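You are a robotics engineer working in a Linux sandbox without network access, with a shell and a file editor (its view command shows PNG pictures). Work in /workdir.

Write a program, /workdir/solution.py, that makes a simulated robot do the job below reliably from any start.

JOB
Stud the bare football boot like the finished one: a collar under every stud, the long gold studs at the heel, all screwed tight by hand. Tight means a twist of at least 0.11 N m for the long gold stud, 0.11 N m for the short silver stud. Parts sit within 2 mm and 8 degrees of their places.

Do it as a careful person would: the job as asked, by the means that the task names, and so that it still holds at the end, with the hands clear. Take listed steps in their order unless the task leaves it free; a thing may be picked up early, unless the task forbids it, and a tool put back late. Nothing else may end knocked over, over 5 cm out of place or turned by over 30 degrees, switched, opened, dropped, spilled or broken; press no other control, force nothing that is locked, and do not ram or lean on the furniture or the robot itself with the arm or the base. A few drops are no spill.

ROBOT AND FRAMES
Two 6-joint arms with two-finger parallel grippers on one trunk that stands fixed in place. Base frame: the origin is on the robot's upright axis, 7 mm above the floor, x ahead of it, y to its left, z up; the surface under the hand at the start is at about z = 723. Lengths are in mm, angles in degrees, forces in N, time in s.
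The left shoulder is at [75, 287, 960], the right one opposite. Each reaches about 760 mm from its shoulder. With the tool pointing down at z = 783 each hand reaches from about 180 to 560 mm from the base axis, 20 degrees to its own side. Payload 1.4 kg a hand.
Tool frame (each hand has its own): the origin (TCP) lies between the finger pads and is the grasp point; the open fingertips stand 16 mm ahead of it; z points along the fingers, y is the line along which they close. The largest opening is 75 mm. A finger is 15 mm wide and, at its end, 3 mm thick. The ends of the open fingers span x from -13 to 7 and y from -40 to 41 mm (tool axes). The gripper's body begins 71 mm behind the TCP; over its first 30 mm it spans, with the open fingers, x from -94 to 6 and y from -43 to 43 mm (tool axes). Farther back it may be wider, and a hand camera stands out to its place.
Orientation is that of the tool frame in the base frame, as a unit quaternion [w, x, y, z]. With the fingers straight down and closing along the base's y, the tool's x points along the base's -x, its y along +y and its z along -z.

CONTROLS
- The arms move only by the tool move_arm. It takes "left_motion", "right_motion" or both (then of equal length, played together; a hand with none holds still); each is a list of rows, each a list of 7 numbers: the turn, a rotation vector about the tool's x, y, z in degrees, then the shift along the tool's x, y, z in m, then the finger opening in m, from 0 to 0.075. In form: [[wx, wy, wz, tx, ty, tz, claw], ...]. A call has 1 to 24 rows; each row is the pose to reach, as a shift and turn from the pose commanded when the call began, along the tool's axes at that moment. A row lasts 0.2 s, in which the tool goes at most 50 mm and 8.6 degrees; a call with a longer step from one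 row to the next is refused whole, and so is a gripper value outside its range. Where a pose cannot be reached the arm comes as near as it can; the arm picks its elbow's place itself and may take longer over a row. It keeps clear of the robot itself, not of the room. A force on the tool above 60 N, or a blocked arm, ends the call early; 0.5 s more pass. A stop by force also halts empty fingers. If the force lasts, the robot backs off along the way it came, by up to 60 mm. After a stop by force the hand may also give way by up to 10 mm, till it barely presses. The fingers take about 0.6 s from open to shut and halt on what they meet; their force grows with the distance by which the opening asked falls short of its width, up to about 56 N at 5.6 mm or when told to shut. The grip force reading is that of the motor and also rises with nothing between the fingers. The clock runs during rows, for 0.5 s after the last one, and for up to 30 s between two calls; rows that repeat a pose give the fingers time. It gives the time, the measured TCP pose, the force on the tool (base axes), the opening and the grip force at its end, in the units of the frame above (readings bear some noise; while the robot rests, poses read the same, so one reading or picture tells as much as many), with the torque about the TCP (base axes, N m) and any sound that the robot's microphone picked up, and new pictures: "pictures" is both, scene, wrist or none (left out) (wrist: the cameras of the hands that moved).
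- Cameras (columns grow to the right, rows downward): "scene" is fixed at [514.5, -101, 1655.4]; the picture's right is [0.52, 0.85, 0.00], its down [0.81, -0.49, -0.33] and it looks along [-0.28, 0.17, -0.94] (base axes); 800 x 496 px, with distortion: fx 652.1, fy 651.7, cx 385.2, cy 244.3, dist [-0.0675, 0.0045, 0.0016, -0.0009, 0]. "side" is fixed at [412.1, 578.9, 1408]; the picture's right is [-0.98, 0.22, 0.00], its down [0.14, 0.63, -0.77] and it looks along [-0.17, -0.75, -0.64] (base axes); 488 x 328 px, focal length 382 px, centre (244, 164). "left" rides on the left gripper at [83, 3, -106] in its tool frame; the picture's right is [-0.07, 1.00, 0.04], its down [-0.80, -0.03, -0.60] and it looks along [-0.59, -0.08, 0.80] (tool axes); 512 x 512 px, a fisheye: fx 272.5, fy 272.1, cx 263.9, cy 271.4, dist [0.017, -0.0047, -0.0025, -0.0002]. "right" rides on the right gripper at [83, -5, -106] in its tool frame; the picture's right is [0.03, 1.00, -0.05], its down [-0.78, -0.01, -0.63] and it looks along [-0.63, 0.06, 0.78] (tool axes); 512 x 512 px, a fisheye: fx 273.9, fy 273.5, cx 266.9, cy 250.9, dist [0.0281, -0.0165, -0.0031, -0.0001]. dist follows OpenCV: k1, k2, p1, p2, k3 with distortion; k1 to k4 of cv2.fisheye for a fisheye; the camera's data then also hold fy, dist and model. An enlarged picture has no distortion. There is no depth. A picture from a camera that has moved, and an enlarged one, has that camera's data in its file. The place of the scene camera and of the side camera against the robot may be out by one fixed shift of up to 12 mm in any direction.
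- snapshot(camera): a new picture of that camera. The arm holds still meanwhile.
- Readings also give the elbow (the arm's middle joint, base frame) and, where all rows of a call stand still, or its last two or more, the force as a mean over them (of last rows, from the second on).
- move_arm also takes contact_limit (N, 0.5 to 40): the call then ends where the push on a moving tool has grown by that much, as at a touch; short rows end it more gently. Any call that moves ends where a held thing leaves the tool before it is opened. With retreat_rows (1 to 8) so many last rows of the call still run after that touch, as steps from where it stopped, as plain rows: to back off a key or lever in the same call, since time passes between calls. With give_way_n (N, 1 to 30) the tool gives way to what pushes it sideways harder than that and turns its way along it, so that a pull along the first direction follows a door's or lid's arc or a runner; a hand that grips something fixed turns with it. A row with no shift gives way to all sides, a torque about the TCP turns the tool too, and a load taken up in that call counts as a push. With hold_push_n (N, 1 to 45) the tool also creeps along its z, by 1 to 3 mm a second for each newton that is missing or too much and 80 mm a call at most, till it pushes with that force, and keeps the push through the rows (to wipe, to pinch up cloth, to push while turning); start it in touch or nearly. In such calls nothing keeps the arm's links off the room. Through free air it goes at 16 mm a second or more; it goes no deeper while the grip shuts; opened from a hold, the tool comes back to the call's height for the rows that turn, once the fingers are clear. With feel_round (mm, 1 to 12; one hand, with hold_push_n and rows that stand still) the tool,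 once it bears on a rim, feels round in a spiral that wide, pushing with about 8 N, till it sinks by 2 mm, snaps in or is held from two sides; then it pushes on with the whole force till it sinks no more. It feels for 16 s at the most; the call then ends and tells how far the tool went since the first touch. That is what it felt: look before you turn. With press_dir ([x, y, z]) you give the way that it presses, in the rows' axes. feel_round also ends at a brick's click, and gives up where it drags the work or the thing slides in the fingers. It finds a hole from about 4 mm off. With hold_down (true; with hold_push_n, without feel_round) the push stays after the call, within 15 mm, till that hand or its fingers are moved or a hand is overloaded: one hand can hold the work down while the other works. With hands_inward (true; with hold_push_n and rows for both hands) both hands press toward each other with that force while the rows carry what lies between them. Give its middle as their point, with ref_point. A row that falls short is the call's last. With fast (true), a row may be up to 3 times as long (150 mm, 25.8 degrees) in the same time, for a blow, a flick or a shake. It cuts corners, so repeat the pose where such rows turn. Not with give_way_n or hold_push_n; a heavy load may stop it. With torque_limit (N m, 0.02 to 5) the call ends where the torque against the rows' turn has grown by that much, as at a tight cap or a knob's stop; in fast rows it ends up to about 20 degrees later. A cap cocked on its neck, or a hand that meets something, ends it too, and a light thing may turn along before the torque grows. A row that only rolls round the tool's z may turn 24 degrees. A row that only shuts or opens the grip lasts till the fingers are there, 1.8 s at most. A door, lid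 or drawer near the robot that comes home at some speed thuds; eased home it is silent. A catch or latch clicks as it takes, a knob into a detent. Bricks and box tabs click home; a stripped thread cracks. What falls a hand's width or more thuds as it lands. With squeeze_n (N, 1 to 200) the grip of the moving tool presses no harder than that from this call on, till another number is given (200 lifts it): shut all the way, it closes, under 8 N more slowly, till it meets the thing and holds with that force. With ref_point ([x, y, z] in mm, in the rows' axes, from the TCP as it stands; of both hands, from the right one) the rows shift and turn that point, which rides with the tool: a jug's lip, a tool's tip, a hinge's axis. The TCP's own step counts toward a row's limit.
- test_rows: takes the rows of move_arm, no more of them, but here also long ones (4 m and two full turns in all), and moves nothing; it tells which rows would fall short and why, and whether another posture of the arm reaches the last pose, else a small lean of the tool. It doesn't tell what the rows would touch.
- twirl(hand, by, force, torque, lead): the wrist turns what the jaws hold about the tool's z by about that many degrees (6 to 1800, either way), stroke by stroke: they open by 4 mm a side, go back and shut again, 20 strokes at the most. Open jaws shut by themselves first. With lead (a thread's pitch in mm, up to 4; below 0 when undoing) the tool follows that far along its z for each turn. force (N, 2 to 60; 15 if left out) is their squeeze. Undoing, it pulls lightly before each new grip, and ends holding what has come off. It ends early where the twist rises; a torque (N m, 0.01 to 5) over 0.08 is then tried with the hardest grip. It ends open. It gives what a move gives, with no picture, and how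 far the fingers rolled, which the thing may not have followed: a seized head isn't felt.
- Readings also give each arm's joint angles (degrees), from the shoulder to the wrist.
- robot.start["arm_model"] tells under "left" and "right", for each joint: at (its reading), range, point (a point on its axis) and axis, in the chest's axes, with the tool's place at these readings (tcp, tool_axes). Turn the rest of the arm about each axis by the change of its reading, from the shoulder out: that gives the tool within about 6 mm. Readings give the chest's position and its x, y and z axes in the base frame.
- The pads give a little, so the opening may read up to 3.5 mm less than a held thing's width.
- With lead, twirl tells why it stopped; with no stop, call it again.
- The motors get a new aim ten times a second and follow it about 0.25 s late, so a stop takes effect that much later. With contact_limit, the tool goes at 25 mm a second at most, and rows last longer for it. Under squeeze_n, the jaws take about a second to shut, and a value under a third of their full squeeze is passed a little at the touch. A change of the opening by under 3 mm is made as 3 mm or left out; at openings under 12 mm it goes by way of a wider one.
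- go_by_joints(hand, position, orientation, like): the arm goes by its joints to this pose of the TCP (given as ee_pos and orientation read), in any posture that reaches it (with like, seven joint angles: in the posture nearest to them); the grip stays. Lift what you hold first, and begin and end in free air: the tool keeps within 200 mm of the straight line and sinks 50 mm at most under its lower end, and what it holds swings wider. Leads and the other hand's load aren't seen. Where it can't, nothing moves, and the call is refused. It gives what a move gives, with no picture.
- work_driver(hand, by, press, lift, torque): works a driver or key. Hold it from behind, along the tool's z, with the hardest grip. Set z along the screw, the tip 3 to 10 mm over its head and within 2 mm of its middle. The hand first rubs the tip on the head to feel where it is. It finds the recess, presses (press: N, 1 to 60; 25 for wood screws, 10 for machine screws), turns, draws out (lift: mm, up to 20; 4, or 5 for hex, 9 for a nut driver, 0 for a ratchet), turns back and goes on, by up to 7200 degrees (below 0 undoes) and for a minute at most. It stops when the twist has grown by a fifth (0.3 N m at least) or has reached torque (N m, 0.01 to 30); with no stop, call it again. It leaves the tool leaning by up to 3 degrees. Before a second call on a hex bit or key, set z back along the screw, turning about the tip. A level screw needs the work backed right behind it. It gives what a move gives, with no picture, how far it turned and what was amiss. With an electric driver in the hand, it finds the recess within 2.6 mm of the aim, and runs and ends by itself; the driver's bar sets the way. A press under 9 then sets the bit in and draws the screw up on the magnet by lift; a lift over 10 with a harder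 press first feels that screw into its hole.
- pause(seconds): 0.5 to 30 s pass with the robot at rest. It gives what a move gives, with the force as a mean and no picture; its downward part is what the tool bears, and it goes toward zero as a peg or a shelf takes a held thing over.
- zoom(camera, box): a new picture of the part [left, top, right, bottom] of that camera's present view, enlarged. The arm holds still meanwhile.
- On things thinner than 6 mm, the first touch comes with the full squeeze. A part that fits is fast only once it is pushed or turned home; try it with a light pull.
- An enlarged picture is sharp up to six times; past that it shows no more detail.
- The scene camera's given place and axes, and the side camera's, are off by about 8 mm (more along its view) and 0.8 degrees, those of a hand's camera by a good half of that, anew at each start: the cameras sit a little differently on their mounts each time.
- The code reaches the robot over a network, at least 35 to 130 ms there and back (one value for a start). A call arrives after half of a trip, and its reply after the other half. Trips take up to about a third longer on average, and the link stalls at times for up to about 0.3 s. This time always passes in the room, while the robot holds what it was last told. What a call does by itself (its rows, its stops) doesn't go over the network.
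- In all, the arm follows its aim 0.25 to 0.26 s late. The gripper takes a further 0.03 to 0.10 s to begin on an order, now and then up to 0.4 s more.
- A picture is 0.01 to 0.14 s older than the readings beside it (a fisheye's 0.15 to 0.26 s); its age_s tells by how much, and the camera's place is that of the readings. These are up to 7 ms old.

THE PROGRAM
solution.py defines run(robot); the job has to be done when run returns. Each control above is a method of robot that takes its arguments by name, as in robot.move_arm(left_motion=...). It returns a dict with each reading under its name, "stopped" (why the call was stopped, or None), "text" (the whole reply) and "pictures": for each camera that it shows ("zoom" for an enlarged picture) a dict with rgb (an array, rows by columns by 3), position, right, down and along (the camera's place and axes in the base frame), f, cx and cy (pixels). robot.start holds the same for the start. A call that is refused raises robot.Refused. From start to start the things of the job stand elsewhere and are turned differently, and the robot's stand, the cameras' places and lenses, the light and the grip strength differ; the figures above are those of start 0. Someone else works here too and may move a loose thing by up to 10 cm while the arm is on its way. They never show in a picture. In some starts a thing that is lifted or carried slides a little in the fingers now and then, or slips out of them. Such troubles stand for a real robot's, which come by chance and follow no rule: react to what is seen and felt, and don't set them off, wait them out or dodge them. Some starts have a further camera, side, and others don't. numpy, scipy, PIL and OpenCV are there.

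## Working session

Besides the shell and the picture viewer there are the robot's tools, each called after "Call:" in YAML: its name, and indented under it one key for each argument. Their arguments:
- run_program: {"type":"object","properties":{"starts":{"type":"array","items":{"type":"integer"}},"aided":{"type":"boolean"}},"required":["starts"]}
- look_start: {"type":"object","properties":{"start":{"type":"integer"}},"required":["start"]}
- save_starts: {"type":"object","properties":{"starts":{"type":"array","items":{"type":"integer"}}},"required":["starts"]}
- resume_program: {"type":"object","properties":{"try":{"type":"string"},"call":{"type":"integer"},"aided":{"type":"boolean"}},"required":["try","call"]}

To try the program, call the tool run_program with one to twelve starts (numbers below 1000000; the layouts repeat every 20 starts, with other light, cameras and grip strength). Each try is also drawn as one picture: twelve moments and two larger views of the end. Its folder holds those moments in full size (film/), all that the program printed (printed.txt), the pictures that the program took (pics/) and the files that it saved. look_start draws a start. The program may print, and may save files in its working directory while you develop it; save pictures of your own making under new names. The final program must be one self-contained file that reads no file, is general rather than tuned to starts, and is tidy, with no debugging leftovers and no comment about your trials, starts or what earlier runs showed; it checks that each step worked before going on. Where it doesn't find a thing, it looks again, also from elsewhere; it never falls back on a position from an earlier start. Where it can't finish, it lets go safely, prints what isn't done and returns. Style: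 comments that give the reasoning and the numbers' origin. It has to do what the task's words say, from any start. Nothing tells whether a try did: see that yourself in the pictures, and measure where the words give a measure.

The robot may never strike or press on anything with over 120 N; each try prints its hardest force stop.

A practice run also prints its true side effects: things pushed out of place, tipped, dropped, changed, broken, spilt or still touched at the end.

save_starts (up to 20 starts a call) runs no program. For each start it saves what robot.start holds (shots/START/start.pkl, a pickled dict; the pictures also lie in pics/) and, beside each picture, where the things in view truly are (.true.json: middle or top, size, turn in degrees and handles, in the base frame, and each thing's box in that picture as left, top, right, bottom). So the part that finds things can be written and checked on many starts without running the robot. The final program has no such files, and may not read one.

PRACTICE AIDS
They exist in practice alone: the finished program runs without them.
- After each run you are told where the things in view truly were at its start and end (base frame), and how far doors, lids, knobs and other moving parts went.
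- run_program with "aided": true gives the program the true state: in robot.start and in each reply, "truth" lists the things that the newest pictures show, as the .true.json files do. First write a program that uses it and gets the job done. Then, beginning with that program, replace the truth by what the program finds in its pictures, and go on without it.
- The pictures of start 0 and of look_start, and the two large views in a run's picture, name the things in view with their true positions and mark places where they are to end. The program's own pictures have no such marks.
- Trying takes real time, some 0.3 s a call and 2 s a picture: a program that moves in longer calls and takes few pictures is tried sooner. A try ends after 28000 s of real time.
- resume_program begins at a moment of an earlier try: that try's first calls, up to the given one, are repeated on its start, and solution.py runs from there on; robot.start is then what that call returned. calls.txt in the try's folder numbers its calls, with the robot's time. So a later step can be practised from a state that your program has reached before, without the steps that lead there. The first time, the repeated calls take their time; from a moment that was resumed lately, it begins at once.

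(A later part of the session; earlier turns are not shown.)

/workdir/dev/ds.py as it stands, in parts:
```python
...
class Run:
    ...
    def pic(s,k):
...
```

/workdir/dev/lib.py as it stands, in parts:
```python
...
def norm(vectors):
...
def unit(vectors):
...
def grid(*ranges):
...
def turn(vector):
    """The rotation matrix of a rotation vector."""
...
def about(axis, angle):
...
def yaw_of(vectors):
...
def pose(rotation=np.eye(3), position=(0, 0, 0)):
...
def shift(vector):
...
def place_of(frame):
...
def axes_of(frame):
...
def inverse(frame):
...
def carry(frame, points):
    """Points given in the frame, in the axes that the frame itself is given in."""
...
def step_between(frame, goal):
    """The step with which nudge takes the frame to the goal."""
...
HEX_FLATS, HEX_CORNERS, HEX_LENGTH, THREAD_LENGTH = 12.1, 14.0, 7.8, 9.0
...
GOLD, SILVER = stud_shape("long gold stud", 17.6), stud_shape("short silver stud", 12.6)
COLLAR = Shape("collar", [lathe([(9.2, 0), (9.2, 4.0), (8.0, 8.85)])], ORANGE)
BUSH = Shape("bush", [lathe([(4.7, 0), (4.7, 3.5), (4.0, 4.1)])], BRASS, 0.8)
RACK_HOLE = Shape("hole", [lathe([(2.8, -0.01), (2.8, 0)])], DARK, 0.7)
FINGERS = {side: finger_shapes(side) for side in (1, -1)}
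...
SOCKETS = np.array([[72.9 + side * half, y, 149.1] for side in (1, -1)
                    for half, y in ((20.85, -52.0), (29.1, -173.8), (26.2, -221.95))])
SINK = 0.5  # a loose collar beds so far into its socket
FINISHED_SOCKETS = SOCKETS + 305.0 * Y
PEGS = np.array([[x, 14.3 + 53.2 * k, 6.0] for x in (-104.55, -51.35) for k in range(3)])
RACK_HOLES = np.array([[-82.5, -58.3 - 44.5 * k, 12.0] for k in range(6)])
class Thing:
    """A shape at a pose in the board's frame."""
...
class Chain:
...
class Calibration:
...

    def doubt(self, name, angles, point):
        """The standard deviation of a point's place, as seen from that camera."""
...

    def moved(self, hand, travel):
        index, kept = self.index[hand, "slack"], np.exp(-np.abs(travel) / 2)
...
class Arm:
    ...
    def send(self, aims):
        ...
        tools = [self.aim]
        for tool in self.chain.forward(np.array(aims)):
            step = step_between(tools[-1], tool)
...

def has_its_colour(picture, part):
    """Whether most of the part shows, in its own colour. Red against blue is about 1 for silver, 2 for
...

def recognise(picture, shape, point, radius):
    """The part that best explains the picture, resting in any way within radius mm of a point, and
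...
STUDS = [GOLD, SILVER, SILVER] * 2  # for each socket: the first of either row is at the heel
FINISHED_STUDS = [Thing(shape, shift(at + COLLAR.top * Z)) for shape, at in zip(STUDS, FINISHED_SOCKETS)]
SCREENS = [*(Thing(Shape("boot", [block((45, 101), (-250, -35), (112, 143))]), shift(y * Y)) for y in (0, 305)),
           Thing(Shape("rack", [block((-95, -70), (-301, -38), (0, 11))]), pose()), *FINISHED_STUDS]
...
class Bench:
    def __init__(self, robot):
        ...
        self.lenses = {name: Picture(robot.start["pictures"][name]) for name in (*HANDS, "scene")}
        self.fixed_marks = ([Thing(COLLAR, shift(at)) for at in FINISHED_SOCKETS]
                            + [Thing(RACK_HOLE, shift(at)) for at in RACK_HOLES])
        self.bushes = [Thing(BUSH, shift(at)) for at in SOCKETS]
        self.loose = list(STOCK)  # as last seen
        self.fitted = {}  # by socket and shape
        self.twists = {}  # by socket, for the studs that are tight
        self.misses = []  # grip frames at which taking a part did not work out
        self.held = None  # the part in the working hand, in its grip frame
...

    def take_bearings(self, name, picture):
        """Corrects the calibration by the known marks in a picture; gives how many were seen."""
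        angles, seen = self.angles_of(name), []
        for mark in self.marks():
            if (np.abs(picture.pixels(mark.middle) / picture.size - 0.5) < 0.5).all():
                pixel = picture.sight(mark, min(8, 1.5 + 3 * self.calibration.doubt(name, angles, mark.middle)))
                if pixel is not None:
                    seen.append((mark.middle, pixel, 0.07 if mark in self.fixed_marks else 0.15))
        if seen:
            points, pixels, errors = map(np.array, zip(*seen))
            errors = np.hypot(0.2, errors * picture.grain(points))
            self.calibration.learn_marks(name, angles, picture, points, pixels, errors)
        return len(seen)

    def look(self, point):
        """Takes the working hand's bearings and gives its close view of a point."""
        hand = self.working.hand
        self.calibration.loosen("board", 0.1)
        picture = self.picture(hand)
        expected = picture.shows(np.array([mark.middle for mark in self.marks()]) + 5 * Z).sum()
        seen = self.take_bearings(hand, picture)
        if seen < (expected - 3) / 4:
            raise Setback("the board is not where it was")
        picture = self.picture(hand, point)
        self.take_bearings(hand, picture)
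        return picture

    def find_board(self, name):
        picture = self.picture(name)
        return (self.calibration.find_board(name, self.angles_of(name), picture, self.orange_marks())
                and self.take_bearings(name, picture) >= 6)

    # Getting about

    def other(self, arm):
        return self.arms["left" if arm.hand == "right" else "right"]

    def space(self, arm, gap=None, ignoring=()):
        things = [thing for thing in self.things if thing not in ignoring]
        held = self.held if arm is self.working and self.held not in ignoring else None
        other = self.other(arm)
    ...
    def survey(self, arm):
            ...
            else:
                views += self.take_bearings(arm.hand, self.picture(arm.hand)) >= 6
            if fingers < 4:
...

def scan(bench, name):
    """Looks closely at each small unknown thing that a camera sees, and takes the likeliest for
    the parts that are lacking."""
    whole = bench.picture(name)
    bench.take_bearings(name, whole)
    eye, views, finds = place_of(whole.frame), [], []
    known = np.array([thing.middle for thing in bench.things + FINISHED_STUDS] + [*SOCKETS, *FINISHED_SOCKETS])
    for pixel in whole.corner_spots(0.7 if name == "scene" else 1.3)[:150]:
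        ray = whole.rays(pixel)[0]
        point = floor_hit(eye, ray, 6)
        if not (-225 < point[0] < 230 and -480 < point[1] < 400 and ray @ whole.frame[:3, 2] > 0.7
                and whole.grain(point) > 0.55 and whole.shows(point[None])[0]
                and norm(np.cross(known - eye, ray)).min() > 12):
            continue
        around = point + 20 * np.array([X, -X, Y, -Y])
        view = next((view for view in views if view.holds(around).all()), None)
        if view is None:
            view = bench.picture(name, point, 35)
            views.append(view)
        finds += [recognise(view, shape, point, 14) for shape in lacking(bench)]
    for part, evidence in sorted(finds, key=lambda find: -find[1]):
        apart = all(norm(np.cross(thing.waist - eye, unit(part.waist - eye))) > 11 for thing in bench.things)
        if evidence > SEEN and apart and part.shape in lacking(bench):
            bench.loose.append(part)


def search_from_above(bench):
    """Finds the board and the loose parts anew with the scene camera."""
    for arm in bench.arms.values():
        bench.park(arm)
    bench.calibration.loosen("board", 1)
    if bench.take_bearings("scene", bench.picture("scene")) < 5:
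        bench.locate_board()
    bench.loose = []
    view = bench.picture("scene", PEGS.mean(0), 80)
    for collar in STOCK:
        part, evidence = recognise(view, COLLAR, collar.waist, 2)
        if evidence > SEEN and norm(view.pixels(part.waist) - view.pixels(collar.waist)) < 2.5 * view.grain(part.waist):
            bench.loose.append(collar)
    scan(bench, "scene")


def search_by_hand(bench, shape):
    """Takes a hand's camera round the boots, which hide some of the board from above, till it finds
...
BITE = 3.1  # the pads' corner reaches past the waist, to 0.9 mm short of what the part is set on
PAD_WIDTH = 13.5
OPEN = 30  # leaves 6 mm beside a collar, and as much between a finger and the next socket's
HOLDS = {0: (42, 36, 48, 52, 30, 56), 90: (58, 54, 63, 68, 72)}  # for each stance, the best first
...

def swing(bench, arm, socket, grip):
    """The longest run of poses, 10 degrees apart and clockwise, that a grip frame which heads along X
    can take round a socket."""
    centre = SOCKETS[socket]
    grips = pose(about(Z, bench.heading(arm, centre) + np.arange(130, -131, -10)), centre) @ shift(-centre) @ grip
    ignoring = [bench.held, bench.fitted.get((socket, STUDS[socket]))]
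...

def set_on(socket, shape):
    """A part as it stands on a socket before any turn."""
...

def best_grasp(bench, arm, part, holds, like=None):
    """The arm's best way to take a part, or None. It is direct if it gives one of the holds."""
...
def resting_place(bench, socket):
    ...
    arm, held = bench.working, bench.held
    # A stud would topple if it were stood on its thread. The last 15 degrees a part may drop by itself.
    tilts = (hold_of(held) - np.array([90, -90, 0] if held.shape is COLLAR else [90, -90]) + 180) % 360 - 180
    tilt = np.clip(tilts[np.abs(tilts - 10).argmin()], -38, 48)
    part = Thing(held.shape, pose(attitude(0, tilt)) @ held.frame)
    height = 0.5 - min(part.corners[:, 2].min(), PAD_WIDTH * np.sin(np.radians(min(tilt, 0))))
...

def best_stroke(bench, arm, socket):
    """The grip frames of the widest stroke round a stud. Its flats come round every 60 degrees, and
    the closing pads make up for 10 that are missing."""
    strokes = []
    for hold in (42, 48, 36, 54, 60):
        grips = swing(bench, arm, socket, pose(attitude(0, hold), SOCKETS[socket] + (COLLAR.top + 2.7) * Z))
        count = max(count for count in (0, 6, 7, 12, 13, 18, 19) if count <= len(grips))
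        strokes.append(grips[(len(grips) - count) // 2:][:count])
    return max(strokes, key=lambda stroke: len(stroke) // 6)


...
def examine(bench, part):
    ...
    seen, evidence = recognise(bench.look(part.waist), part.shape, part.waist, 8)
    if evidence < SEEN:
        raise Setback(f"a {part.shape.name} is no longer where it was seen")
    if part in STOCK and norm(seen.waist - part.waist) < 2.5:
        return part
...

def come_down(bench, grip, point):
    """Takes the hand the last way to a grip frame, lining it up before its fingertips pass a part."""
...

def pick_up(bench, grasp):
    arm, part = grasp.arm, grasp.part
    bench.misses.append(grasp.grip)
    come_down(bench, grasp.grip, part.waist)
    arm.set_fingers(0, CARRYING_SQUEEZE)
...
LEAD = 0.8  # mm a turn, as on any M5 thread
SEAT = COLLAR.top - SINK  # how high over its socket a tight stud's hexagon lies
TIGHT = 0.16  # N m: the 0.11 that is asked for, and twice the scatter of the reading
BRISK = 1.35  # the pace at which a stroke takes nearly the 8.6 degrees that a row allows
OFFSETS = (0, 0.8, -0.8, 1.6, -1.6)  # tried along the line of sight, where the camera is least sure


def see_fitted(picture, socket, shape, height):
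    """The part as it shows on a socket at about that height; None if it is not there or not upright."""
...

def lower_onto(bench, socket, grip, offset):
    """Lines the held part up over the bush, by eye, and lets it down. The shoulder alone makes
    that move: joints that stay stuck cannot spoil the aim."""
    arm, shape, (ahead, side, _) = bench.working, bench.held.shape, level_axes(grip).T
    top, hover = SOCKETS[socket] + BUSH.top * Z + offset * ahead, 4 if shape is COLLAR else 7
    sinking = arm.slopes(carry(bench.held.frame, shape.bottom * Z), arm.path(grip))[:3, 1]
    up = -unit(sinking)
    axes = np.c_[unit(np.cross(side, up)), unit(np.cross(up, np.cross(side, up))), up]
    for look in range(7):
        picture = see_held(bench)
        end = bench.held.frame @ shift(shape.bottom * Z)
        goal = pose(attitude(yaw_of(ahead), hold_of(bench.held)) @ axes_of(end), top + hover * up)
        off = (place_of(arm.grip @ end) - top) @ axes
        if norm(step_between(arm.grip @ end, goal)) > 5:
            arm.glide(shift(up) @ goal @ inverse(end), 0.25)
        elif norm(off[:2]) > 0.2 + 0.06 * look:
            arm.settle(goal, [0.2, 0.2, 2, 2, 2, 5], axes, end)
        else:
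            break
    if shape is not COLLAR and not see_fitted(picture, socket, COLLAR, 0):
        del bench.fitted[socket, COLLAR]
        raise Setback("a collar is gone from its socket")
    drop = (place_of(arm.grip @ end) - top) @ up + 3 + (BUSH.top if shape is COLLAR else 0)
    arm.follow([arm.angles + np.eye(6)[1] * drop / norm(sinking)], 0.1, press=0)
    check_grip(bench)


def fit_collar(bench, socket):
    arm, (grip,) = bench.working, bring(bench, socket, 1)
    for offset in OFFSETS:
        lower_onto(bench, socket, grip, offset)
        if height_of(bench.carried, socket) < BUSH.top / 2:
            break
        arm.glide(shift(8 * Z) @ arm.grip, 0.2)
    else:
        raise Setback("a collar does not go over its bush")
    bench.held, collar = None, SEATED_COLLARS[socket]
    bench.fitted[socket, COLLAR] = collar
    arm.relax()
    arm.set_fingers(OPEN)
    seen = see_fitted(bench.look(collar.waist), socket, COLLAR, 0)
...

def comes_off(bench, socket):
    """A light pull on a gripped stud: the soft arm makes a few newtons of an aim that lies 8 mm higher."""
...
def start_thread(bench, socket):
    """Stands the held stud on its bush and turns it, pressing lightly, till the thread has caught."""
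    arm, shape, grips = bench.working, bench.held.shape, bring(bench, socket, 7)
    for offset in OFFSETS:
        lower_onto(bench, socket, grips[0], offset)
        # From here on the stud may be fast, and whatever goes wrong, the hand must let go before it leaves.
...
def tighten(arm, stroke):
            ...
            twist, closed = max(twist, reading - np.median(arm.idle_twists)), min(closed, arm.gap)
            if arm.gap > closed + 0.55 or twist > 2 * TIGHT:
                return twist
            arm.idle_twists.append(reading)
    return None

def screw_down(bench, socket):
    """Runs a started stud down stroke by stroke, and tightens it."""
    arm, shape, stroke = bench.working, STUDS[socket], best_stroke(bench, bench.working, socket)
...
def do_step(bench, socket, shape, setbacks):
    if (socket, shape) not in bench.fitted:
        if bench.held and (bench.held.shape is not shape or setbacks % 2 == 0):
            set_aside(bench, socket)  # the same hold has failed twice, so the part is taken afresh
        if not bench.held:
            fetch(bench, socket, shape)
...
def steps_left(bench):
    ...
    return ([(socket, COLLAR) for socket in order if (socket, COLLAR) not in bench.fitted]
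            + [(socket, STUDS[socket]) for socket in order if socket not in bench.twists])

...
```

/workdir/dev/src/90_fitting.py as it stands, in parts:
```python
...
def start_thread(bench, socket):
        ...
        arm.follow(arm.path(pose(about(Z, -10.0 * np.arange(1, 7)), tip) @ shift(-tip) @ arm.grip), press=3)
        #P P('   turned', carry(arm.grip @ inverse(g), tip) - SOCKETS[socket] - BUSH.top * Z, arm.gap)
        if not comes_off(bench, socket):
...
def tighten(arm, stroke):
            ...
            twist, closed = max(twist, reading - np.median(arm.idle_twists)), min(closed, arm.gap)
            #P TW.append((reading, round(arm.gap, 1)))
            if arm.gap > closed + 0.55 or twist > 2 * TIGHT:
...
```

```bash
cd /workdir && ls runs/018_start29 | head; cat runs/018_start29/printed.txt | head -20; grep -n -E "SETBACK|STEP|found" runs/018_start29/trace.txt | cut -c1-150 | head -50
```

```text
calls.txt
film
film.png
log.pkl
pics
printed.txt
solution.py
trace.txt
views.pkl
far heel: long gold stud on its collar, twisted with 0.29 N m
far middle: short silver stud on its collar, twisted with 0.35 N m
far toe: short silver stud on its collar, twisted with 0.31 N m
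near heel: long gold stud on its collar, twisted with 0.28 N m
near toe: a short silver stud is no longer where it was seen
near toe: the right arm did not get to its aim: stopped in row 15 (right hand): the held thing left the tool; the commanded pose is now the measured one
near toe: the right arm did not get to its aim: out of reach
near toe: the fingers did not get down to their place
near toe: the fingers did not get down to their place
near toe: the fingers did not get down to their place
near middle: the fingers did not get down to their place
near middle: a collar is gone from its socket
^^^^^^^
RuntimeError: too many setbacks

1:[7] STEP 0 collar time 9.60
3:[50]   found scene long gold stud [ -40.76 -105.15    6.04] [ 0.39 -0.92 -0.02] 57.55
4:[50]   found scene long gold stud [ -37.2  -259.59    6.04] [0.53 0.85 0.03] 51.15
5:[50]   found scene short silver stud [ -10.86 -155.1     6.08] [1.   0.03 0.  ] 46.00
6:[50]   found scene short silver stud [-121.58 -194.13    6.07] [0.66 0.75 0.01] 37.60
7:[50]   found scene short silver stud [-97.25 -20.56   6.06] [ 0.54  0.84 -0.  ] 33.80
30:[85] STEP 1 collar time 113.10
57:[128] STEP 2 collar time 163.70
96:[181] STEP 3 collar time 218.20
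123:[227] STEP 5 collar time 267.60
150:[273] STEP 4 collar time 316.10
185:[325] STEP 0 long gold stud time 369.90
296:[541] STEP 1 short silver stud time 727.70
405:[722] STEP 2 short silver stud time 1045.80
518:[946] STEP 3 long gold stud time 1406.10
605:[1115] STEP 5 short silver stud time 1723.70
609:[1120] SETBACK a short silver stud is no longer where it was seen
610:[1120] STEP 5 short silver stud time 1736.80
611:[1137]   found scene short silver stud [  -6.   -233.1     6.05] [ 0.63 -0.77  0.  ] 51.00
689:[1381] SETBACK the right arm did not get to its aim: stopped in row 15 (right hand): the held thing left the tool; the commanded pose is now the m
690:[1381] STEP 5 short silver stud time 2135.10
691:[1400]   found scene short silver stud [ 47.91  81.44 159.05] [ 0.   -0.02  1.  ] 40.90
695:[1415] SETBACK the right arm did not get to its aim: out of reach
696:[1415] STEP 5 short silver stud time 2170.00
697:[1434]   found scene short silver stud [ -48.33 -296.45    6.06] [-0.94 -0.35  0.  ] 52.55
703:[1466] SETBACK the fingers did not get down to their place
704:[1466] STEP 5 short silver stud time 2246.90
705:[1487]   found scene short silver stud [ -51.77 -295.56    6.04] [-0.94 -0.35  0.01] 51.40
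711:[1519] SETBACK the fingers did not get down to their place
712:[1519] STEP 5 short silver stud time 2326.70
713:[1538]   found scene short silver stud [ -54.55 -295.03    6.05] [-0.94 -0.34  0.01] 50.55
719:[1570] SETBACK the fingers did not get down to their place
720:[1570] STEP 4 short silver stud time 2400.00
721:[1591]   found scene short silver stud [ -54.61 -295.02    6.05] [-0.94 -0.34  0.  ] 54.90
729:[1616] SETBACK the fingers did not get down to their place
730:[1616] STEP 4 short silver stud time 2450.10
731:[1637]   found scene short silver stud [ -54.63 -295.01    6.06] [-0.94 -0.34  0.  ] 56.05
771:[1716] SETBACK a collar is gone from its socket
```

```bash
cd /workdir && cat > /tmp/e.py <<'EOF'
from sub import *
cut('45','    def doubt(self','    def moved(','''    def doubt(self, name, angles, point, on_boot=False):
        """The standard deviation of a point's place, as seen from that camera."""
        probes = self.values + 1e-3 * np.vstack([np.zeros(len(self.values)), np.linalg.cholesky(self.spread).T])
        slides = self.boot(probes) @ inverse(self.boot()) if on_boot else pose()
        seen = carry(inverse(self.camera(name, angles, probes)) @ slides, point)
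        return 1e3 * np.linalg.norm(seen - seen[0])

''')
cut('70','    def take_bearings(','    # Getting about','''    def take_bearings(self, name, picture):
        """Corrects the calibration by the known marks in a picture; gives those that were seen."""
        calibration, angles, seen = self.calibration, self.angles_of(name), {}
        reach = 22 if name == "scene" else 9  # half way to the next mark, from above and from aslant
        for mark in self.marks():
            if picture.holds(mark.middle[None])[0]:
                doubt = calibration.doubt(name, angles, mark.middle, mark in self.on_boot)
                pixel = picture.sight(mark, min(reach, 1.5 + 3 * doubt))
                if pixel is not None:
                    seen[mark] = pixel
        if seen:
            points, pixels = np.array([mark.middle for mark in seen]), np.array(list(seen.values()))
            play = np.array([0.15 if mark in self.things else 0.07 for mark in seen])
            calibration.learn_marks(name, angles, picture, points, pixels, np.hypot(0.2, play * picture.grain(points)),
                                    [mark in self.on_boot for mark in seen])
        slide = calibration.boot() @ shift(SOCKETS[0]) @ inverse(self.bushes[0].frame)
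        for thing in self.on_boot:
            thing.frame = slide @ thing.frame
        return list(seen)

    def missing(self, picture, seen):
        """How many marks too few of the board, or of the boot, were seen. Nine in ten collars and
        bushes are made out where they show from above, so each that was makes up for two that were not."""
        tally = Counter()
        for mark in self.marks():
            from_above = unit(place_of(picture.frame) - mark.middle)[2] > 0.1 and mark.shape is not RACK_HOLE
            plain = from_above and picture.shows(mark.corners, mark).mean() > 0.8
            tally[mark in self.on_boot] += -2 if mark in seen else plain
        return max(tally.values())

    def look(self, point):
        """Takes the working hand's bearings and gives its close view of a point."""
        hand, picture = self.working.hand, self.picture(self.working.hand)
        #P g = self.working.grip
        for slide, allowed in ((0.1, 1), (2, 3)):  # things creep as the hand works, and slide farther at a knock
            self.calibration.loosen("board", slide)
            self.calibration.loosen("boot", 2 * slide)
            seen = self.take_bearings(hand, picture)
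            #P P('    look', len(seen), 'missing', self.missing(picture, seen), step_between(g, self.working.grip)[:3], 'boot', self.calibration.get('boot'))
            if self.missing(picture, seen) <= allowed:
                picture = self.picture(hand, point)
                self.take_bearings(hand, picture)
                return picture
        raise Setback("the board or the boot is not where it was")

    def find_board(self, name):
        picture = self.picture(name)
        return (self.calibration.find_board(name, self.angles_of(name), picture, self.orange_marks())
                and len(self.take_bearings(name, picture)) >= 6)

''')
sub('70','views += self.take_bearings(arm.hand, self.picture(arm.hand)) >= 6','views += len(self.take_bearings(arm.hand, self.picture(arm.hand))) >= 6')
cut('65','def has_its_colour','def recognise','''def has_its_colour(picture, part, if_hidden=False):
    """Whether the picture has the part's colour where the part should show. Red against blue is about 1
    for silver, 2 for the wooden rack and over 2.5 for the others; on the way from red to yellow, a
    collar's hue is at 0.2 to 0.5 and gold's at 0.5 to 0.8."""
    angles, heights = grid(np.arange(0, 360, 30), np.linspace(1, part.shape.top - 1, 7))
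    inside = carry(part.frame, about(Z, angles) @ X * (6.5 if part.shape is COLLAR else 4) + np.outer(heights, Z))
    shown = picture.shows(inside, part)
    if shown.mean() < 0.3:
        return if_hidden
    red, green, blue = np.median(picture.colours(picture.pixels(inside[shown])), axis=0) + 4
    hue = (green - blue) / max(red - blue, 1)
    if part.shape is COLLAR:
        return red > 2 * blue and red > 1.35 * green and hue < 0.58
    return red > 2.5 * blue and hue > 0.47 if part.shape is GOLD else red < 1.7 * blue


''')
sub('80','''    centre = SOCKETS[socket]
''','''    centre = bench.sockets[socket]
''')
sub('80','''def swing(bench, arm, socket, grip):
    """The longest run of poses, 10 degrees apart and clockwise, that a grip frame which heads along X
    can take round a socket."""''','''def swing(bench, arm, socket, grip):
    """The longest run of poses, 10 degrees apart and clockwise, that a grip frame can take round a
    socket. It is given as heading along X, with the socket for its origin."""''')
sub('80',', centre) @ shift(-centre) @ grip',', centre) @ grip')
cut('80','def set_on(','def best_grasp','''def stretch(bench, socket, grips, count):
    """So many grip frames from the middle of a run, beginning where no other stud blocks the camera's view."""
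    studs = [part.waist for (at, shape), part in bench.fitted.items() if at != socket and shape is not COLLAR]
    studs = carry(inverse(grips[:len(grips) - count + 1]), np.reshape(studs, (-1, 3)))
    blocked = ((np.abs(studs[..., 1]) < HEX_CORNERS) & (studs[..., 2] < 0) & (norm(studs) < 140)).any(1)
    first = (100 * blocked + np.abs(np.arange(len(blocked)) - (len(blocked) - 1) / 2)).argmin()
    return grips[first:first + count]


def set_on(shape, point=(0, 0, 0)):
    """A part as it stands on a socket at that point, before any turn."""
    return Thing(shape, shift(point + (0 if shape is COLLAR else BUSH.top + THREAD_LENGTH) * Z))


def can_set(bench, arm, socket, shape, hold):
    """Whether the arm can set a part on the socket with that hold; a stud it must also turn by 60 degrees."""
    grip = pose(attitude(0, hold), set_on(shape).waist - BITE * Z)
    return len(swing(bench, arm, socket, grip)) >= (4 if shape is COLLAR else 8)


''')
sub('80','''    # A stud would topple if it were stood on its thread. The last 15 degrees a part may drop by itself.
    tilts = (hold_of(held) - np.array([90, -90, 0] if held.shape is COLLAR else [90, -90]) + 180) % 360 - 180
    tilt = np.clip(tilts[np.abs(tilts - 10).argmin()], -38, 48)
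''','''    # A stud would topple if it were stood on its thread. The last 20 degrees a part may drop by itself.
    wanted = (hold_of(held) - np.array([0, 90, -90] if held.shape is COLLAR else [90, -90]) + 180) % 360 - 180
    tilts = np.clip(wanted, -38, 44)  # beyond these, the gripper's body or its camera meets the floor
    tilt = tilts[np.maximum(np.abs(tilts - wanted), 20).argmin()]
''')
cut('80','def best_stroke','','''def best_stroke(bench, arm, socket):
    """The grip frames of the widest stroke round a stud, with the socket for their origin; None if there
    is none. Its flats come round every 60 degrees, and the closing pads make up for 10 that are missing."""
    runs = [swing(bench, arm, socket, pose(attitude(0, hold), TURNING_HEIGHT * Z)) for hold in (42, 48, 36, 54, 60)]
    grips = max(runs, key=lambda run: min(len(run) // 6, 3))
    counts = [count for count in (6, 7, 12, 13, 18, 19) if count <= len(grips)]
    return shift(-bench.sockets[socket]) @ stretch(bench, socket, grips, counts[-1]) if counts else None


''')
sub('80','''PAD_WIDTH = 13.5
''','''SEAT = COLLAR.top - SINK  # how high over its socket a tight stud's hexagon lies
TURNING_HEIGHT = SEAT + 4.2  # the pads' corner then has half the hexagon, and keeps off the collar
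PAD_WIDTH = 13.5
''')
sub('90','''SEAT = COLLAR.top - SINK  # how high over its socket a tight stud's hexagon lies
''','')
cut('90','def see_fitted','def lower_onto','''def see_fitted(bench, socket, shape, height):
    """Looks at the part that should be on a socket at about that height; None if it is not there or not upright."""
    picture = bench.look(bench.sockets[socket] + (height + 4) * Z)
    at = bench.sockets[socket] + height * Z
    ahead = unit((at - place_of(picture.frame)) * [1, 1, 0])
    spins = [0] if shape is COLLAR else range(0, 60, 6)
    _, guess, moved = picture.best_match([Thing(shape, pose(about(Z, spin), at)) for spin in spins], 5)
    part = picture.fit(picture.slid(guess, moved, ahead), [0.1, 0.5, 1, 4, 2, 10], np.c_[ahead, np.cross(Z, ahead), Z])
    #P A = np.c_[ahead, np.cross(Z, ahead), Z]; free = picture.fit(part, [2, .5, 1, 1, 1, 3], A)
    #P P('    fitted', shape.name[:6], picture.evidence(part), (place_of(part.frame) - bench.sockets[socket]) @ A, np.degrees(part.axis @ A)[:2], 'free', (place_of(free.frame) - bench.sockets[socket]) @ A)
    off = norm((place_of(part.frame) - at)[:2])
    return part if picture.evidence(part) > SEEN / 2 and off < 2 and part.axis[2] > np.cos(np.radians(8)) else None


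def height_of(part):
    return part.frame[2, 3] - SOCKETS[0, 2]


def bring(bench, socket, count):
    """Takes the held part near its socket. Gives a grip frame in which its lower end is on the bush, and
    from which the hand can go on clockwise through so many poses."""
    held, grip = bench.held, pose(attitude(0, hold_of(bench.held)))
    grip = shift(BUSH.top * Z - carry(grip @ held.frame, held.shape.bottom * Z)) @ grip
    grips = swing(bench, bench.working, socket, grip)
    #P P(' bring', socket, held.shape.name, 'hold', hold_of(held), 'run', len(grips), 'corner', place_of(grip))
    if len(grips) < count:
        raise Setback(f"the {held.shape.name} cannot be brought to its socket the way it is held")
    grip = stretch(bench, socket, grips, count)[0]
    bench.approach(grip, [held])
    return grip


''')
cut('90','def lower_onto','def comes_off','''def lower_onto(bench, socket, grip, offset):
    """Lines the held part up over the bush, by eye, and lets it down. The shoulder alone makes
    that move: joints that stay stuck cannot spoil the aim."""
    arm, shape, (ahead, side, _) = bench.working, bench.held.shape, level_axes(grip).T
    sinking = arm.slopes(carry(bench.held.frame, shape.bottom * Z), arm.path(grip))[:3, 1]
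    up, hover = -unit(sinking), 4 if shape is COLLAR else 7
    axes = np.c_[unit(np.cross(side, up)), unit(np.cross(up, np.cross(side, up))), up]
    for look in range(10):
        picture = see_held(bench)
        top, end = bench.sockets[socket] + BUSH.top * Z + offset * ahead, bench.held.frame @ shift(shape.bottom * Z)
        goal = pose(attitude(yaw_of(ahead), hold_of(bench.held)) @ axes_of(end), top + hover * up)
        off = (place_of(arm.grip @ end) - top) @ axes
        #P P('   off', off)
        if norm(step_between(arm.grip @ end, goal)) > 5:
            arm.glide(shift(up) @ goal @ inverse(end), 0.25)
        elif norm(off[:2]) > 0.2 + 0.06 * look:
            arm.settle(goal, [0.2, 0.2, 2, 2, 2, 4], axes, end)
        else:
            break
    else:
        raise Setback(f"a {shape.name} could not be lined up with its socket")
    if shape is not COLLAR and not has_its_colour(picture, bench.fitted[socket, COLLAR], if_hidden=True):
        del bench.fitted[socket, COLLAR]
        raise Setback("a collar is gone from its socket")
    drop = off[2] + 3 + (BUSH.top if shape is COLLAR else 0)
    arm.follow([arm.angles + np.eye(6)[1] * drop / norm(sinking)], 0.1, press=0)
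    #P P('   down', (place_of(arm.grip @ end) - top) @ level_axes(grip))
    check_grip(bench)


def fit_collar(bench, socket):
    arm, grip = bench.working, bring(bench, socket, 1)
    for offset in OFFSETS:
        lower_onto(bench, socket, grip, offset)
        if height_of(bench.carried) < BUSH.top / 2:
            break
        arm.glide(shift(8 * Z) @ arm.grip, 0.2)
    else:
        raise Setback("a collar does not go over its bush")
    bench.fitted[socket, COLLAR], bench.held = Thing(COLLAR, shift(bench.sockets[socket] - SINK * Z)), None
    arm.relax()
    arm.set_fingers(OPEN)
    seen = see_fitted(bench, socket, COLLAR, 0)
    if not seen or abs(height_of(seen)) > 1.5:
        del bench.fitted[socket, COLLAR]
        raise Setback("a collar did not stay on its socket")


''')
sub('90','''    arm, shape, grips = bench.working, bench.held.shape, bring(bench, socket, 7)
    for offset in OFFSETS:
        lower_onto(bench, socket, grips[0], offset)''','''    arm, shape, grip = bench.working, bench.held.shape, bring(bench, socket, 7)
    for offset in OFFSETS:
        lower_onto(bench, socket, grip, offset)''')
sub('90',"tip) - SOCKETS[socket] - BUSH","tip) - bench.sockets[socket] - BUSH")
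sub('90','set_on(socket, shape)','set_on(shape, bench.sockets[socket])')
EOF
dev/py /tmp/e.py; python3 dev/build.py lib; dev/tr 018_start29 1230 1470 settle | cut -c1-140 | head -70
```

```text
[1235] tighten None [(0.11, np.float64(11.0)), (0.04, np.float64(11.0)), (0.09, np.float64(11.0)), (0.09, np.float64(11.0)), (0.02, np.float
[1239] closed 11.42 height 13.32 True 1890.40
[1241] ran [-3.07 .82 .83 .28 .77 .38] 11.42 .05
[1245] closed 11.42 height 12.92 True 1908.70
[1247] ran [-2.93 .53 .76 .24 .62 .56] 11.42 .03
[1251] closed 11.42 height 12.52 True 1927.20
[1253] ran [-2.6 1.18 .31 .33 .73 .57] 11.42 .07
[1258] look 7 of 6 [.07 .29 -.06 -.06 .08 .]
[1258] fitted short 46.50 [.06 2.68 11.12] [-.18 -.55] free [.17 2.68 11.1]
[1259] closed 11.03 height 12.12 False 1945.40
[1260] pull [-.62 -.58 1.46 -.44 .06 .55] 11.03
[1297] tighten None [(0.08, np.float64(11.0)), (0.08, np.float64(11.0)), (0.06, np.float64(11.0)), (0.07, np.float64(11.0)), (0.06, np.float
[1301] closed 11.42 height 12.12 True 1988.40
[1303] ran [-2.55 -1.28 -.18 -.05 .61 .46] 11.42 .09
[1307] closed 11.42 height 11.72 True 2007.40
[1309] ran [-2.38 -.94 -.36 -.08 .67 .28] 11.42 .05
[1313] closed 11.42 height 11.32 True 2025.70
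[1315] ran [-2.29 -1.19 -.2 -.23 .55 .59] 11.42 .10
[1320] look 7 of 6 [.09 .04 .42 -.12 .07 -.02]
[1320] fitted short 47.80 [-.54 2.35 9.91] [-.37 -.55] free [-1.9 2.34 10.15]
[1325] closed 11.03 height 10.92 False 2048.50
[1326] pull [-2.07 -.69 .63 -.25 .49 .15] 11.03
[1363] tighten None [(0.05, np.float64(11.0)), (0.08, np.float64(11.0)), (0.07, np.float64(11.0)), (0.05, np.float64(11.0)), (0.06, np.float
[1367] closed 11.42 height 10.92 True 2090.50
[1369] ran [-3.63 -2.04 .23 -.53 .83 .35] 11.42 .09
[1373] closed 11.42 height 10.52 True 2108.80
[1375] ran [-3.64 -2.53 -.27 -.51 .72 .36] 11.42 .07
[1379] closed 11.42 height 10.12 True 2127.30
[1381] BALK [3.73 27.57 87.11 81.61 132.4 106.58] ["right joints allow a turn about the tool's z of: [10.0, -230.0]", 'stopped in row 15 (ri
[1381] SETBACK the right arm did not get to its aim: stopped in row 15 (right hand): the held thing left the tool; the commanded pose is now
[1381] STEP 5 short silver stud time 2135.10
[1400] found scene short silver stud [47.91 81.44 159.05] [. -.02 1.] 40.90
[1400] stroke 19 42.00 88.55
[1405] look 10 of 6 [-.79 -1.11 1.21 -.23 .64 -.53]
[1414] BALK [-22.17 28.59 83.92 89.13 48.15 -110.17] ['right hand out of reach, approached as far as the arm can: row 1 (row 1: joint 4 at i
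[1415] SETBACK the right arm did not get to its aim: out of reach
[1415] STEP 5 short silver stud time 2170.00
[1434] found scene short silver stud [-48.33 -296.45 6.06] [-.94 -.35 .] 52.55
[1434] stroke 19 42.00 88.60
[1439] look 12 of 6 [-1.3 -1.25 1.31 -.08 .65 -.42]
[1456] look 12 of 7 [-3.93 1.84 -.06 .4 .34 .01]
[1466] SETBACK the fingers did not get down to their place
[1466] STEP 5 short silver stud time 2246.90
```

```bash
cd /workdir && cat > /tmp/e.py <<'EOF'
from sub import *
sub('50','for tool in self.chain.forward(np.array(aims)):','for tool in self.chain.forward(np.clip(aims, self.chain.low + 0.5, self.chain.high - 0.5)):')
cut('90','def screw_down','','''def go_to_stud(bench, socket):
    """Has a hand that can turn the started stud go there. Gives its stroke, with the socket for its origin."""
    stud = bench.fitted[socket, STUDS[socket]]
    for arm in (bench.working, bench.other(bench.working)):
        bench.take_up(arm)
        arm.set_fingers(OPEN)
        stroke = best_stroke(bench, arm, socket)
        if stroke is not None:
            #P P(' stroke', arm.hand, len(stroke), np.degrees(np.arcsin(-stroke[0][2, 0])), yaw_of(level_axes(stroke[0])[:, 0]))
            if norm(place_of(arm.grip) - stud.waist) > 12:
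                grip = shift(bench.sockets[socket] + 2 * Z) @ stroke[0]
                bench.approach(grip, [stud])
                come_down(bench, grip, stud)
            return stroke
    raise Setback(f"no hand can turn a {stud.shape.name}")


def screw_down(bench, socket):
    """Runs a started stud down stroke by stroke, and tightens it."""
    poses = go_to_stud(bench, socket)
    arm, shape, turns = bench.working, STUDS[socket], len(poses) // 6 / 6
    height = height_of(bench.fitted[socket, shape])
    heights, lift, squeeze = [], 0, 35

    def stroke():
        return shift(bench.sockets[socket] + (max(height + 2 - TURNING_HEIGHT, 0) + lift) * Z) @ poses

    for _ in range(int(12 / turns)):  # twice the turns that the thread has left
        arm.set_fingers(OPEN)
        back = np.arange(norm(step_between(arm.grip, stroke())).argmin(), -1, -1)
        arm.follow(arm.path(shift(np.outer(np.minimum(back, 2), Z)) @ stroke()[back]), BRISK)
        stud = see_fitted(bench, socket, shape, height)
        if stud:
            bench.fitted[socket, shape], height = stud, height_of(stud)
        heights.append(height)
        stalled = not stud or (len(heights) > 1 / turns and heights[-1 - round(1 / turns)] - height < LEAD / 3)
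        running = height - SEAT > LEAD * turns + 0.15 and not stalled
        arm.settle(stroke()[0], [1.3, 1.1, 1.2, 3, 3, 4] if running else [1, 0.8, 1, 2, 2, 3], level_axes(poses[0]))
        arm.set_fingers(0, 12 if running else squeeze)
        #P P('   closed', arm.gap, 'height', height, running, arm.reply['time'])
        if arm.gap < 4:
            del bench.fitted[socket, shape]
            raise Setback(f"a {shape.name} is not on its socket")
        if arm.gap > HEX_CORNERS + 0.5 and lift < 2:  # the fingertips have caught the collar
            lift += 0.5
        elif stalled and comes_off(bench, socket):
            raise Setback(f"the thread of a {shape.name} has not caught")
        elif running:
            arm.follow(arm.path(stroke()[1:]), BRISK, press=1)
            #P P('   ran', step_between(stroke()[-1], arm.grip)[:3], arm.gap, arm.reply[arm.hand + '_moment'][2])
            height -= LEAD * turns
        elif (twist := tighten(arm, stroke())) is not None:
            #P P('   tighten', twist, np.array(TW[-6:]).T.tolist(), len(TW), np.median(arm.idle_twists)); TW.clear()
            if twist >= TIGHT:
                return twist
            squeeze = 55
    raise Setback(f"a {shape.name} does not get tight")


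def check_seat(bench, socket):
    """Lets go of a tight stud and makes sure that it is down on its collar."""
    shape = STUDS[socket]
    bench.working.set_fingers(OPEN)
    stud = see_fitted(bench, socket, shape, SEAT)
    if not stud or abs(height_of(stud) - SEAT) > 1:
        raise Setback(f"a {shape.name} stands fast, but not on its collar")
    bench.fitted[socket, shape] = stud


''')
sub('90','''            if arm.gap > closed + 0.55 or twist > 2 * TIGHT:
                return twist''','''            if arm.gap > closed + 0.55 or twist > 2 * TIGHT:
                arm.relax()
                return twist''')
sub('90',"TW.append((reading, round(arm.gap, 1)))","TW.append((reading, float(round(arm.gap, 1))))")
sub('95','''        screw_down(bench, socket)
        print(f"{NAMES[socket]}: {shape.name} on its collar, twisted with {bench.twists[socket]:.2f} N m")''','''        twist = screw_down(bench, socket)
        check_seat(bench, socket)
        bench.tight.add(socket)
        print(f"{NAMES[socket]}: {shape.name} on its collar, twisted with {twist:.2f} N m")''')
sub('95','not in bench.twists','not in bench.tight')
sub('70','self.twists = {}  # by socket, for the studs that are tight','self.tight = set()  # the sockets that are done')
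sub('95','''        if bench.held and (bench.held.shape is not shape or setbacks % 2 == 0):
            set_aside(bench, socket)  # the same hold has failed twice, so the part is taken afresh
''','''        # A part that is still in the hand gets a second try if its hold will do; after that it is taken afresh.
        held = bench.held
        if held and not (held.shape is shape and setbacks % 2 and can_set(bench, bench.working, socket, shape, hold_of(held))):
            set_aside(bench, socket)
''')
cut('85','def come_down','def pick_up','''def come_down(bench, grip, part):
    """Takes the hand the last way to a grip frame round a part, lining it up before the fingertips pass it."""
    arm, axes, relative = bench.working, level_axes(grip), inverse(part.frame) @ grip
    halfway = 15 * unit(place_of(arm.grip) - place_of(grip))
    # Once the fingertips touch the floor they stick, so they are lined up again just above it.
    for short, pace, tolerance in ((halfway, 0.3, [1.5, 1, 2, 3, 3, 3]), (2 * Z, 0.15, [0.5, 0.8, 0.8, 2, 2, 3])):
        arm.glide(shift(short) @ part.frame @ relative, pace)
        bench.look(part.waist)
        arm.settle(shift(short) @ part.frame @ relative, tolerance, axes, tries=9)
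    if arm.settle(part.frame @ relative, [0.9, 1.2, 0.55, 2, 2, 3], axes, tries=5) > 3.5:
        raise Setback("the fingers did not get down to their place")


''')
sub('85','come_down(bench, grasp.grip, part.waist)','come_down(bench, grasp.grip, part)')
sub('85','''    if evidence < SEEN:
''','''    if evidence < SEEN:
        bench.phantoms.append(part)
''')
sub('70','''        self.misses = []''','''        self.phantoms = []  # parts that a closer look did not bear out
        self.misses = []''')
cut('75','def scan(','def search_by_hand','''def scan(bench, name):
    """Looks closely at each small unknown thing that a camera sees, and takes the likeliest for
    the parts that are lacking."""
    whole = bench.picture(name)
    bench.take_bearings(name, whole)
    eye, views, finds = place_of(whole.frame), [], []

    def unknown(point):
        known = np.array([thing.middle for thing in bench.things + bench.bushes + FINISHED])
        return norm(np.cross(known - eye, unit(point - eye))).min() > 11

    for pixel in whole.corner_spots(0.7 if name == "scene" else 1.3)[:150]:
        ray = whole.rays(pixel)[0]
        point = floor_hit(eye, ray, 6)
        if not (-225 < point[0] < 230 and -480 < point[1] < 400 and ray @ whole.frame[:3, 2] > 0.7
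                and whole.grain(point) > 0.55 and whole.shows(point[None])[0] and unknown(point)):
            continue
        around = point + 20 * np.array([X, -X, Y, -Y])
        view = next((view for view in views if view.holds(around).all()), None)
        if view is None:
            view = bench.picture(name, point, 35)
            views.append(view)
        finds += [recognise(view, shape, point, 14) for shape in lacking(bench)]
    for part, evidence in sorted(finds, key=lambda find: -find[1]):
        refuted = sum(other.shape is part.shape and norm(other.waist - part.waist) < 6 for other in bench.phantoms)
        if evidence > SEEN * 4 ** refuted and unknown(part.middle) and part.shape in lacking(bench):
            bench.loose.append(part)
            #P P('  found', name, part.shape.name, part.waist, part.axis, evidence)


def search_from_above(bench):
    """Finds the board and the loose parts anew with the scene camera."""
    for arm in bench.arms.values():
        bench.park(arm)
    bench.calibration.loosen("board", 1)
    bench.calibration.loosen("boot", 2)
    if len(bench.take_bearings("scene", bench.picture("scene"))) < 5:
        bench.locate_board()
    bench.loose = []
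    view = bench.picture("scene", PEGS.mean(0), 80)
    for collar in STOCK:
        part, evidence = recognise(view, COLLAR, collar.waist, 2)
        if evidence > SEEN and norm(view.pixels(part.waist) - view.pixels(collar.waist)) < 2.5 * view.grain(part.waist):
            bench.loose.append(collar)
    scan(bench, "scene")


''')
sub('70','''FINISHED_STUDS = [Thing(shape, shift(at + COLLAR.top * Z)) for shape, at in zip(STUDS, FINISHED_SOCKETS)]
''','''FINISHED_COLLARS = [Thing(COLLAR, shift(at)) for at in FINISHED_SOCKETS]
FINISHED_STUDS = [Thing(shape, shift(at + COLLAR.top * Z)) for shape, at in zip(STUDS, FINISHED_SOCKETS)]
''')
sub('70','''        self.fixed_marks = ([Thing(COLLAR, shift(at)) for at in FINISHED_SOCKETS]
                            + [Thing(RACK_HOLE, shift(at)) for at in RACK_HOLES])
''','''        self.fixed_marks = FINISHED_COLLARS + [Thing(RACK_HOLE, shift(at)) for at in RACK_HOLES]
''')
sub('75','bench.bushes + FINISHED]','bench.bushes + FINISHED_COLLARS + FINISHED_STUDS]')
EOF
dev/py /tmp/e.py; python3 dev/build.py lib; for s in 21 24 26 30; do echo == $s; cat runs/018_start$s/printed.txt | cut -c1-120; done; dev/tr 018_start30 0 200 settle | head -20; dev/tr 018_start21 0 140 settle | head -30
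```

```text
== 21
near heel: the board is not where it was
near heel: there is no place to put the collar down
near heel: there is no place to put the collar down
near heel: the collar cannot be brought to its socket the way it is held
near heel: there is no place to put the collar down
near heel: the collar cannot be brought to its socket the way it is held
far middle: there is no place to put the collar down
far middle: the collar cannot be brought to its socket the way it is held
^^^^^^^
RuntimeError: too many setbacks

== 24
far heel: the right hand's camera did not make out the board and its fingertips
far heel: the right hand's camera did not make out the board and its fingertips
far heel: the right hand's camera did not make out the board and its fingertips
far heel: the right hand's camera did not make out the board and its fingertips
near heel: the fingers did not get down to their place
near middle: a collar is no longer where it was seen
near middle: a collar is no longer where it was seen
near toe: the board is not where it was
^^^^^^^
RuntimeError: too many setbacks

== 26
far heel: the left hand's camera did not make out the board and its fingertips
far heel: the left hand's camera did not make out the board and its fingertips
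far heel: the left hand's camera did not make out the board and its fingertips
far heel: the left hand's camera did not make out the board and its fingertips
far heel: the left hand's camera did not make out the board and its fingertips
far heel: the left hand's camera did not make out the board and its fingertips
far middle: the left hand's camera did not make out the board and its fingertips
far middle: the left hand's camera did not make out the board and its fingertips
^^^^^^^
RuntimeError: too many setbacks

== 30
far heel: the right hand's camera did not make out the board and its fingertips
far heel: long gold stud on its collar, twisted with 0.26 N m
far middle: a short silver stud is not on its socket
far middle: a short silver stud is not on its socket
far middle: the fingers did not get down to their place
far middle: a collar is gone from its socket
far middle: no loose collar is to be seen
far middle: no loose collar is to be seen
far middle: no loose collar is to be seen
^^^^^^^
RuntimeError: too many setbacks

[7] STEP 0 collar time 9.70
[48] SETBACK the right hand's camera did not make out the board and its fingertips
[48] STEP 0 collar time 56.60
[75] SURVEY right 7 scale 96.60 board [462.05 27.86 746.51 -.17 -.04 11.87] eye [3.54 -1.78 8.72 -.4 -.36 .] fr [.4 1.41 .89 .86 1.12 1.]
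[86] found scene long gold stud [-82.09 -104.12 15.95] [. -.02 1.] 44.25
[86] found scene short silver stud [45.58 124.78 159.18] [-. .01 1.] 38.80
[86] found scene short silver stud [-51.36 -100.79 6.] [-.7 .72 .] 37.85
[86] found scene short silver stud [-82.13 -192.9 16.05] [.01 -.01 1.] 36.40
[86] found scene short silver stud [-138.44 -167.09 6.03] [-.18 .98 -.02] 30.05
[86] found scene long gold stud [-132.43 -274.81 6.05] [.03 1. -.03] 22.45
[86] grasp right collar [-104.55 67.5 10.] cost .01 gap 33 yaw 40.00 tilt 42.00 True
[90] look 8 of 6 [-.61 -.8 1. -.04 -.13 .07]
[90] examine collar 39.40 [. .07 -.13] [. . 1.] [.01 .01 1.]
[93] look 7 of 6 [.78 -.75 .59 .04 -.06 -.07]
[97] look 7 of 4 [-.03 -.1 .21 -. .01 -.02]
[108] closed 16.77 22.50 [-.79 -.45 . .47 .47 -.52]
[110] bring 0 collar hold 41.94 run 11 corner [-1. . 5.]
[114] look 9 of 4 [-.41 1.33 1.39 .05 -.14 .05]
[114] held [25.05 9.73 21.29] [.56 .1 -.14 -.37 .17] gap 16.77
[114] off [-6.05 4.87 35.42]
[8] STEP 0 collar time 4.90
[36] SURVEY right 8 scale 97.48 board [383.15 18.76 734.42 -.17 .27 -2.54] eye [.79 .73 -3.12 .39 -.08 -.23] fr [.48 1.28 1.05 1.12 .86 .81]
[59] found scene short silver stud [-20.03 -189.03 6.05] [.63 -.77 .02] 64.60
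[59] found scene long gold stud [-151.02 -18.57 -2.67] [.85 -.52 -.03] 57.45
[59] found scene short silver stud [-103.53 -164.19 6.03] [-.93 -.36 -.02] 54.65
[59] found scene short silver stud [-35.73 -358.39 -2.64] [.99 -.16 -.01] 49.95
[59] found scene long gold stud [-22.38 -269.25 6.01] [-.79 -.61 -.04] 47.00
[59] found scene short silver stud [61.02 77.6 159.] [.05 -.08 1.] 45.05
[59] found scene collar [-88.51 117.93 4.88] [.01 .01 -1.] 34.80
[59] found scene collar [-88.55 64.37 4.86] [. .01 -1.] 34.80
[59] found scene collar [-35.18 117.76 4.87] [.01 .01 -1.] 32.80
[59] found scene collar [-88.57 11.02 4.87] [. .01 -1.] 30.45
[59] found scene collar [-35.2 64.21 4.86] [.01 .01 -1.] 28.45
[59] found scene collar [-35.29 10.81 4.85] [.01 .01 -1.] 24.45
[59] grasp right collar [-35.29 10.81 4.85] cost 102.73 gap 33 yaw 10.00 tilt 42.00 False
[63] look 4 of 4 [.03 -.5 -.77 -.26 .12 -.08]
[63] examine collar 39.55 [-17.75 2.32 4.57] [.01 .01 -1.] [.03 .01 1.]
[63] grasp right collar [-53.04 13.14 9.43] cost .16 gap 33 yaw 50.00 tilt 42.00 True
[66] look 2 of 4 [-.77 -.3 .21 -.07 .04 .03]
[66] examine collar 15.50 [-.66 -2.58 -1.02] [.03 .01 1.] [-.59 -.81 -.03]
[66] grasp right collar [-53.69 10.56 8.41] cost 101.70 gap 33 yaw 53.65 tilt 15.00 False
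[69] look 4 of 3 [.01 -.32 .11 .06 .07 .06]
[69] examine collar 40.65 [2.01 2.92 1.05] [-.59 -.81 -.03] [.02 .02 1.]
[69] grasp right collar [-51.68 13.47 9.46] cost .15 gap 33 yaw 50.00 tilt 42.00 True
[72] look 3 of 4 [.35 -.77 .15 -.07 -.03 -.15]
[72] examine collar 37.20 [-.11 -.06 -.05] [.02 .02 1.] [.01 .01 1.]
[75] look 2 of 4 [-.03 .3 .53 .06 -.03 .01]
[79] look 2 of 4 [.2 -.29 .43 -.01 -.02 .]
[86] closed 16.82 20.90 [1.03 -.51 -.26 .46 .58 -.38]
[87] bring 0 collar hold 42.94 run 14 corner [.23 . 4.76]
```

```bash
cd /workdir && cat > /tmp/a2.py <<'EOF'
from ds import *
def one(name):
    r=Run(name);o=name+' '
    for k,v in r.V.items():
        if v['name']=='scene' or v['point'] is None: continue
        g,gap,_=v['arms'][v['name']]
        if norm(carry(g,-6*Z)-v['point'])>.01: continue
        p=r.pic(k);p.frame=v['before'];p.screens=[Thing(FINGER_ROOTS,g)]
        tips=[Thing(sh[1],g@shift(sd*gap/2*Y)) for sd,sh in FINGERS.items()]
        n=sum(p.sight(t,12) is not None for t in tips);o+='01+'[n] if v['name']=='right' else 'oiL'[n]
        if len(o)>60: break
    return o
if __name__=='__main__':
    print('\n'.join(Pool(2).map(one,runs())))
    r=Run('018_start30');ks=[k for k,v in r.V.items() if k<49 and v['point'] is None];print(ks);sheet(r.d,ks[:12],4,320)
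EOF
timeout 560 dev/py /tmp/a2.py
```

```text
018_start20 ++1111++
018_start21 +11++1+++
018_start22 1+1+++
018_start23 ++10+++
018_start24 ++++1++++11+++1++++++11++++++++1++1+101++1++1+11+
018_start25 +++++1+1111+
018_start26 +++++iiLLLLLiiiLLLLLLiLLLLLLiLLLLLLLiLiLLLLLiLLiL
018_start27 +++++1111+1+
018_start28 ++1++LLLL
018_start29 1++0++
018_start30 ++1+1+1+0+++1+++
018_start31 +++1+
[7, 10, 13, 16, 19, 22, 25, 28, 31, 34, 36, 38, 40, 42, 44, 46, 48]
```

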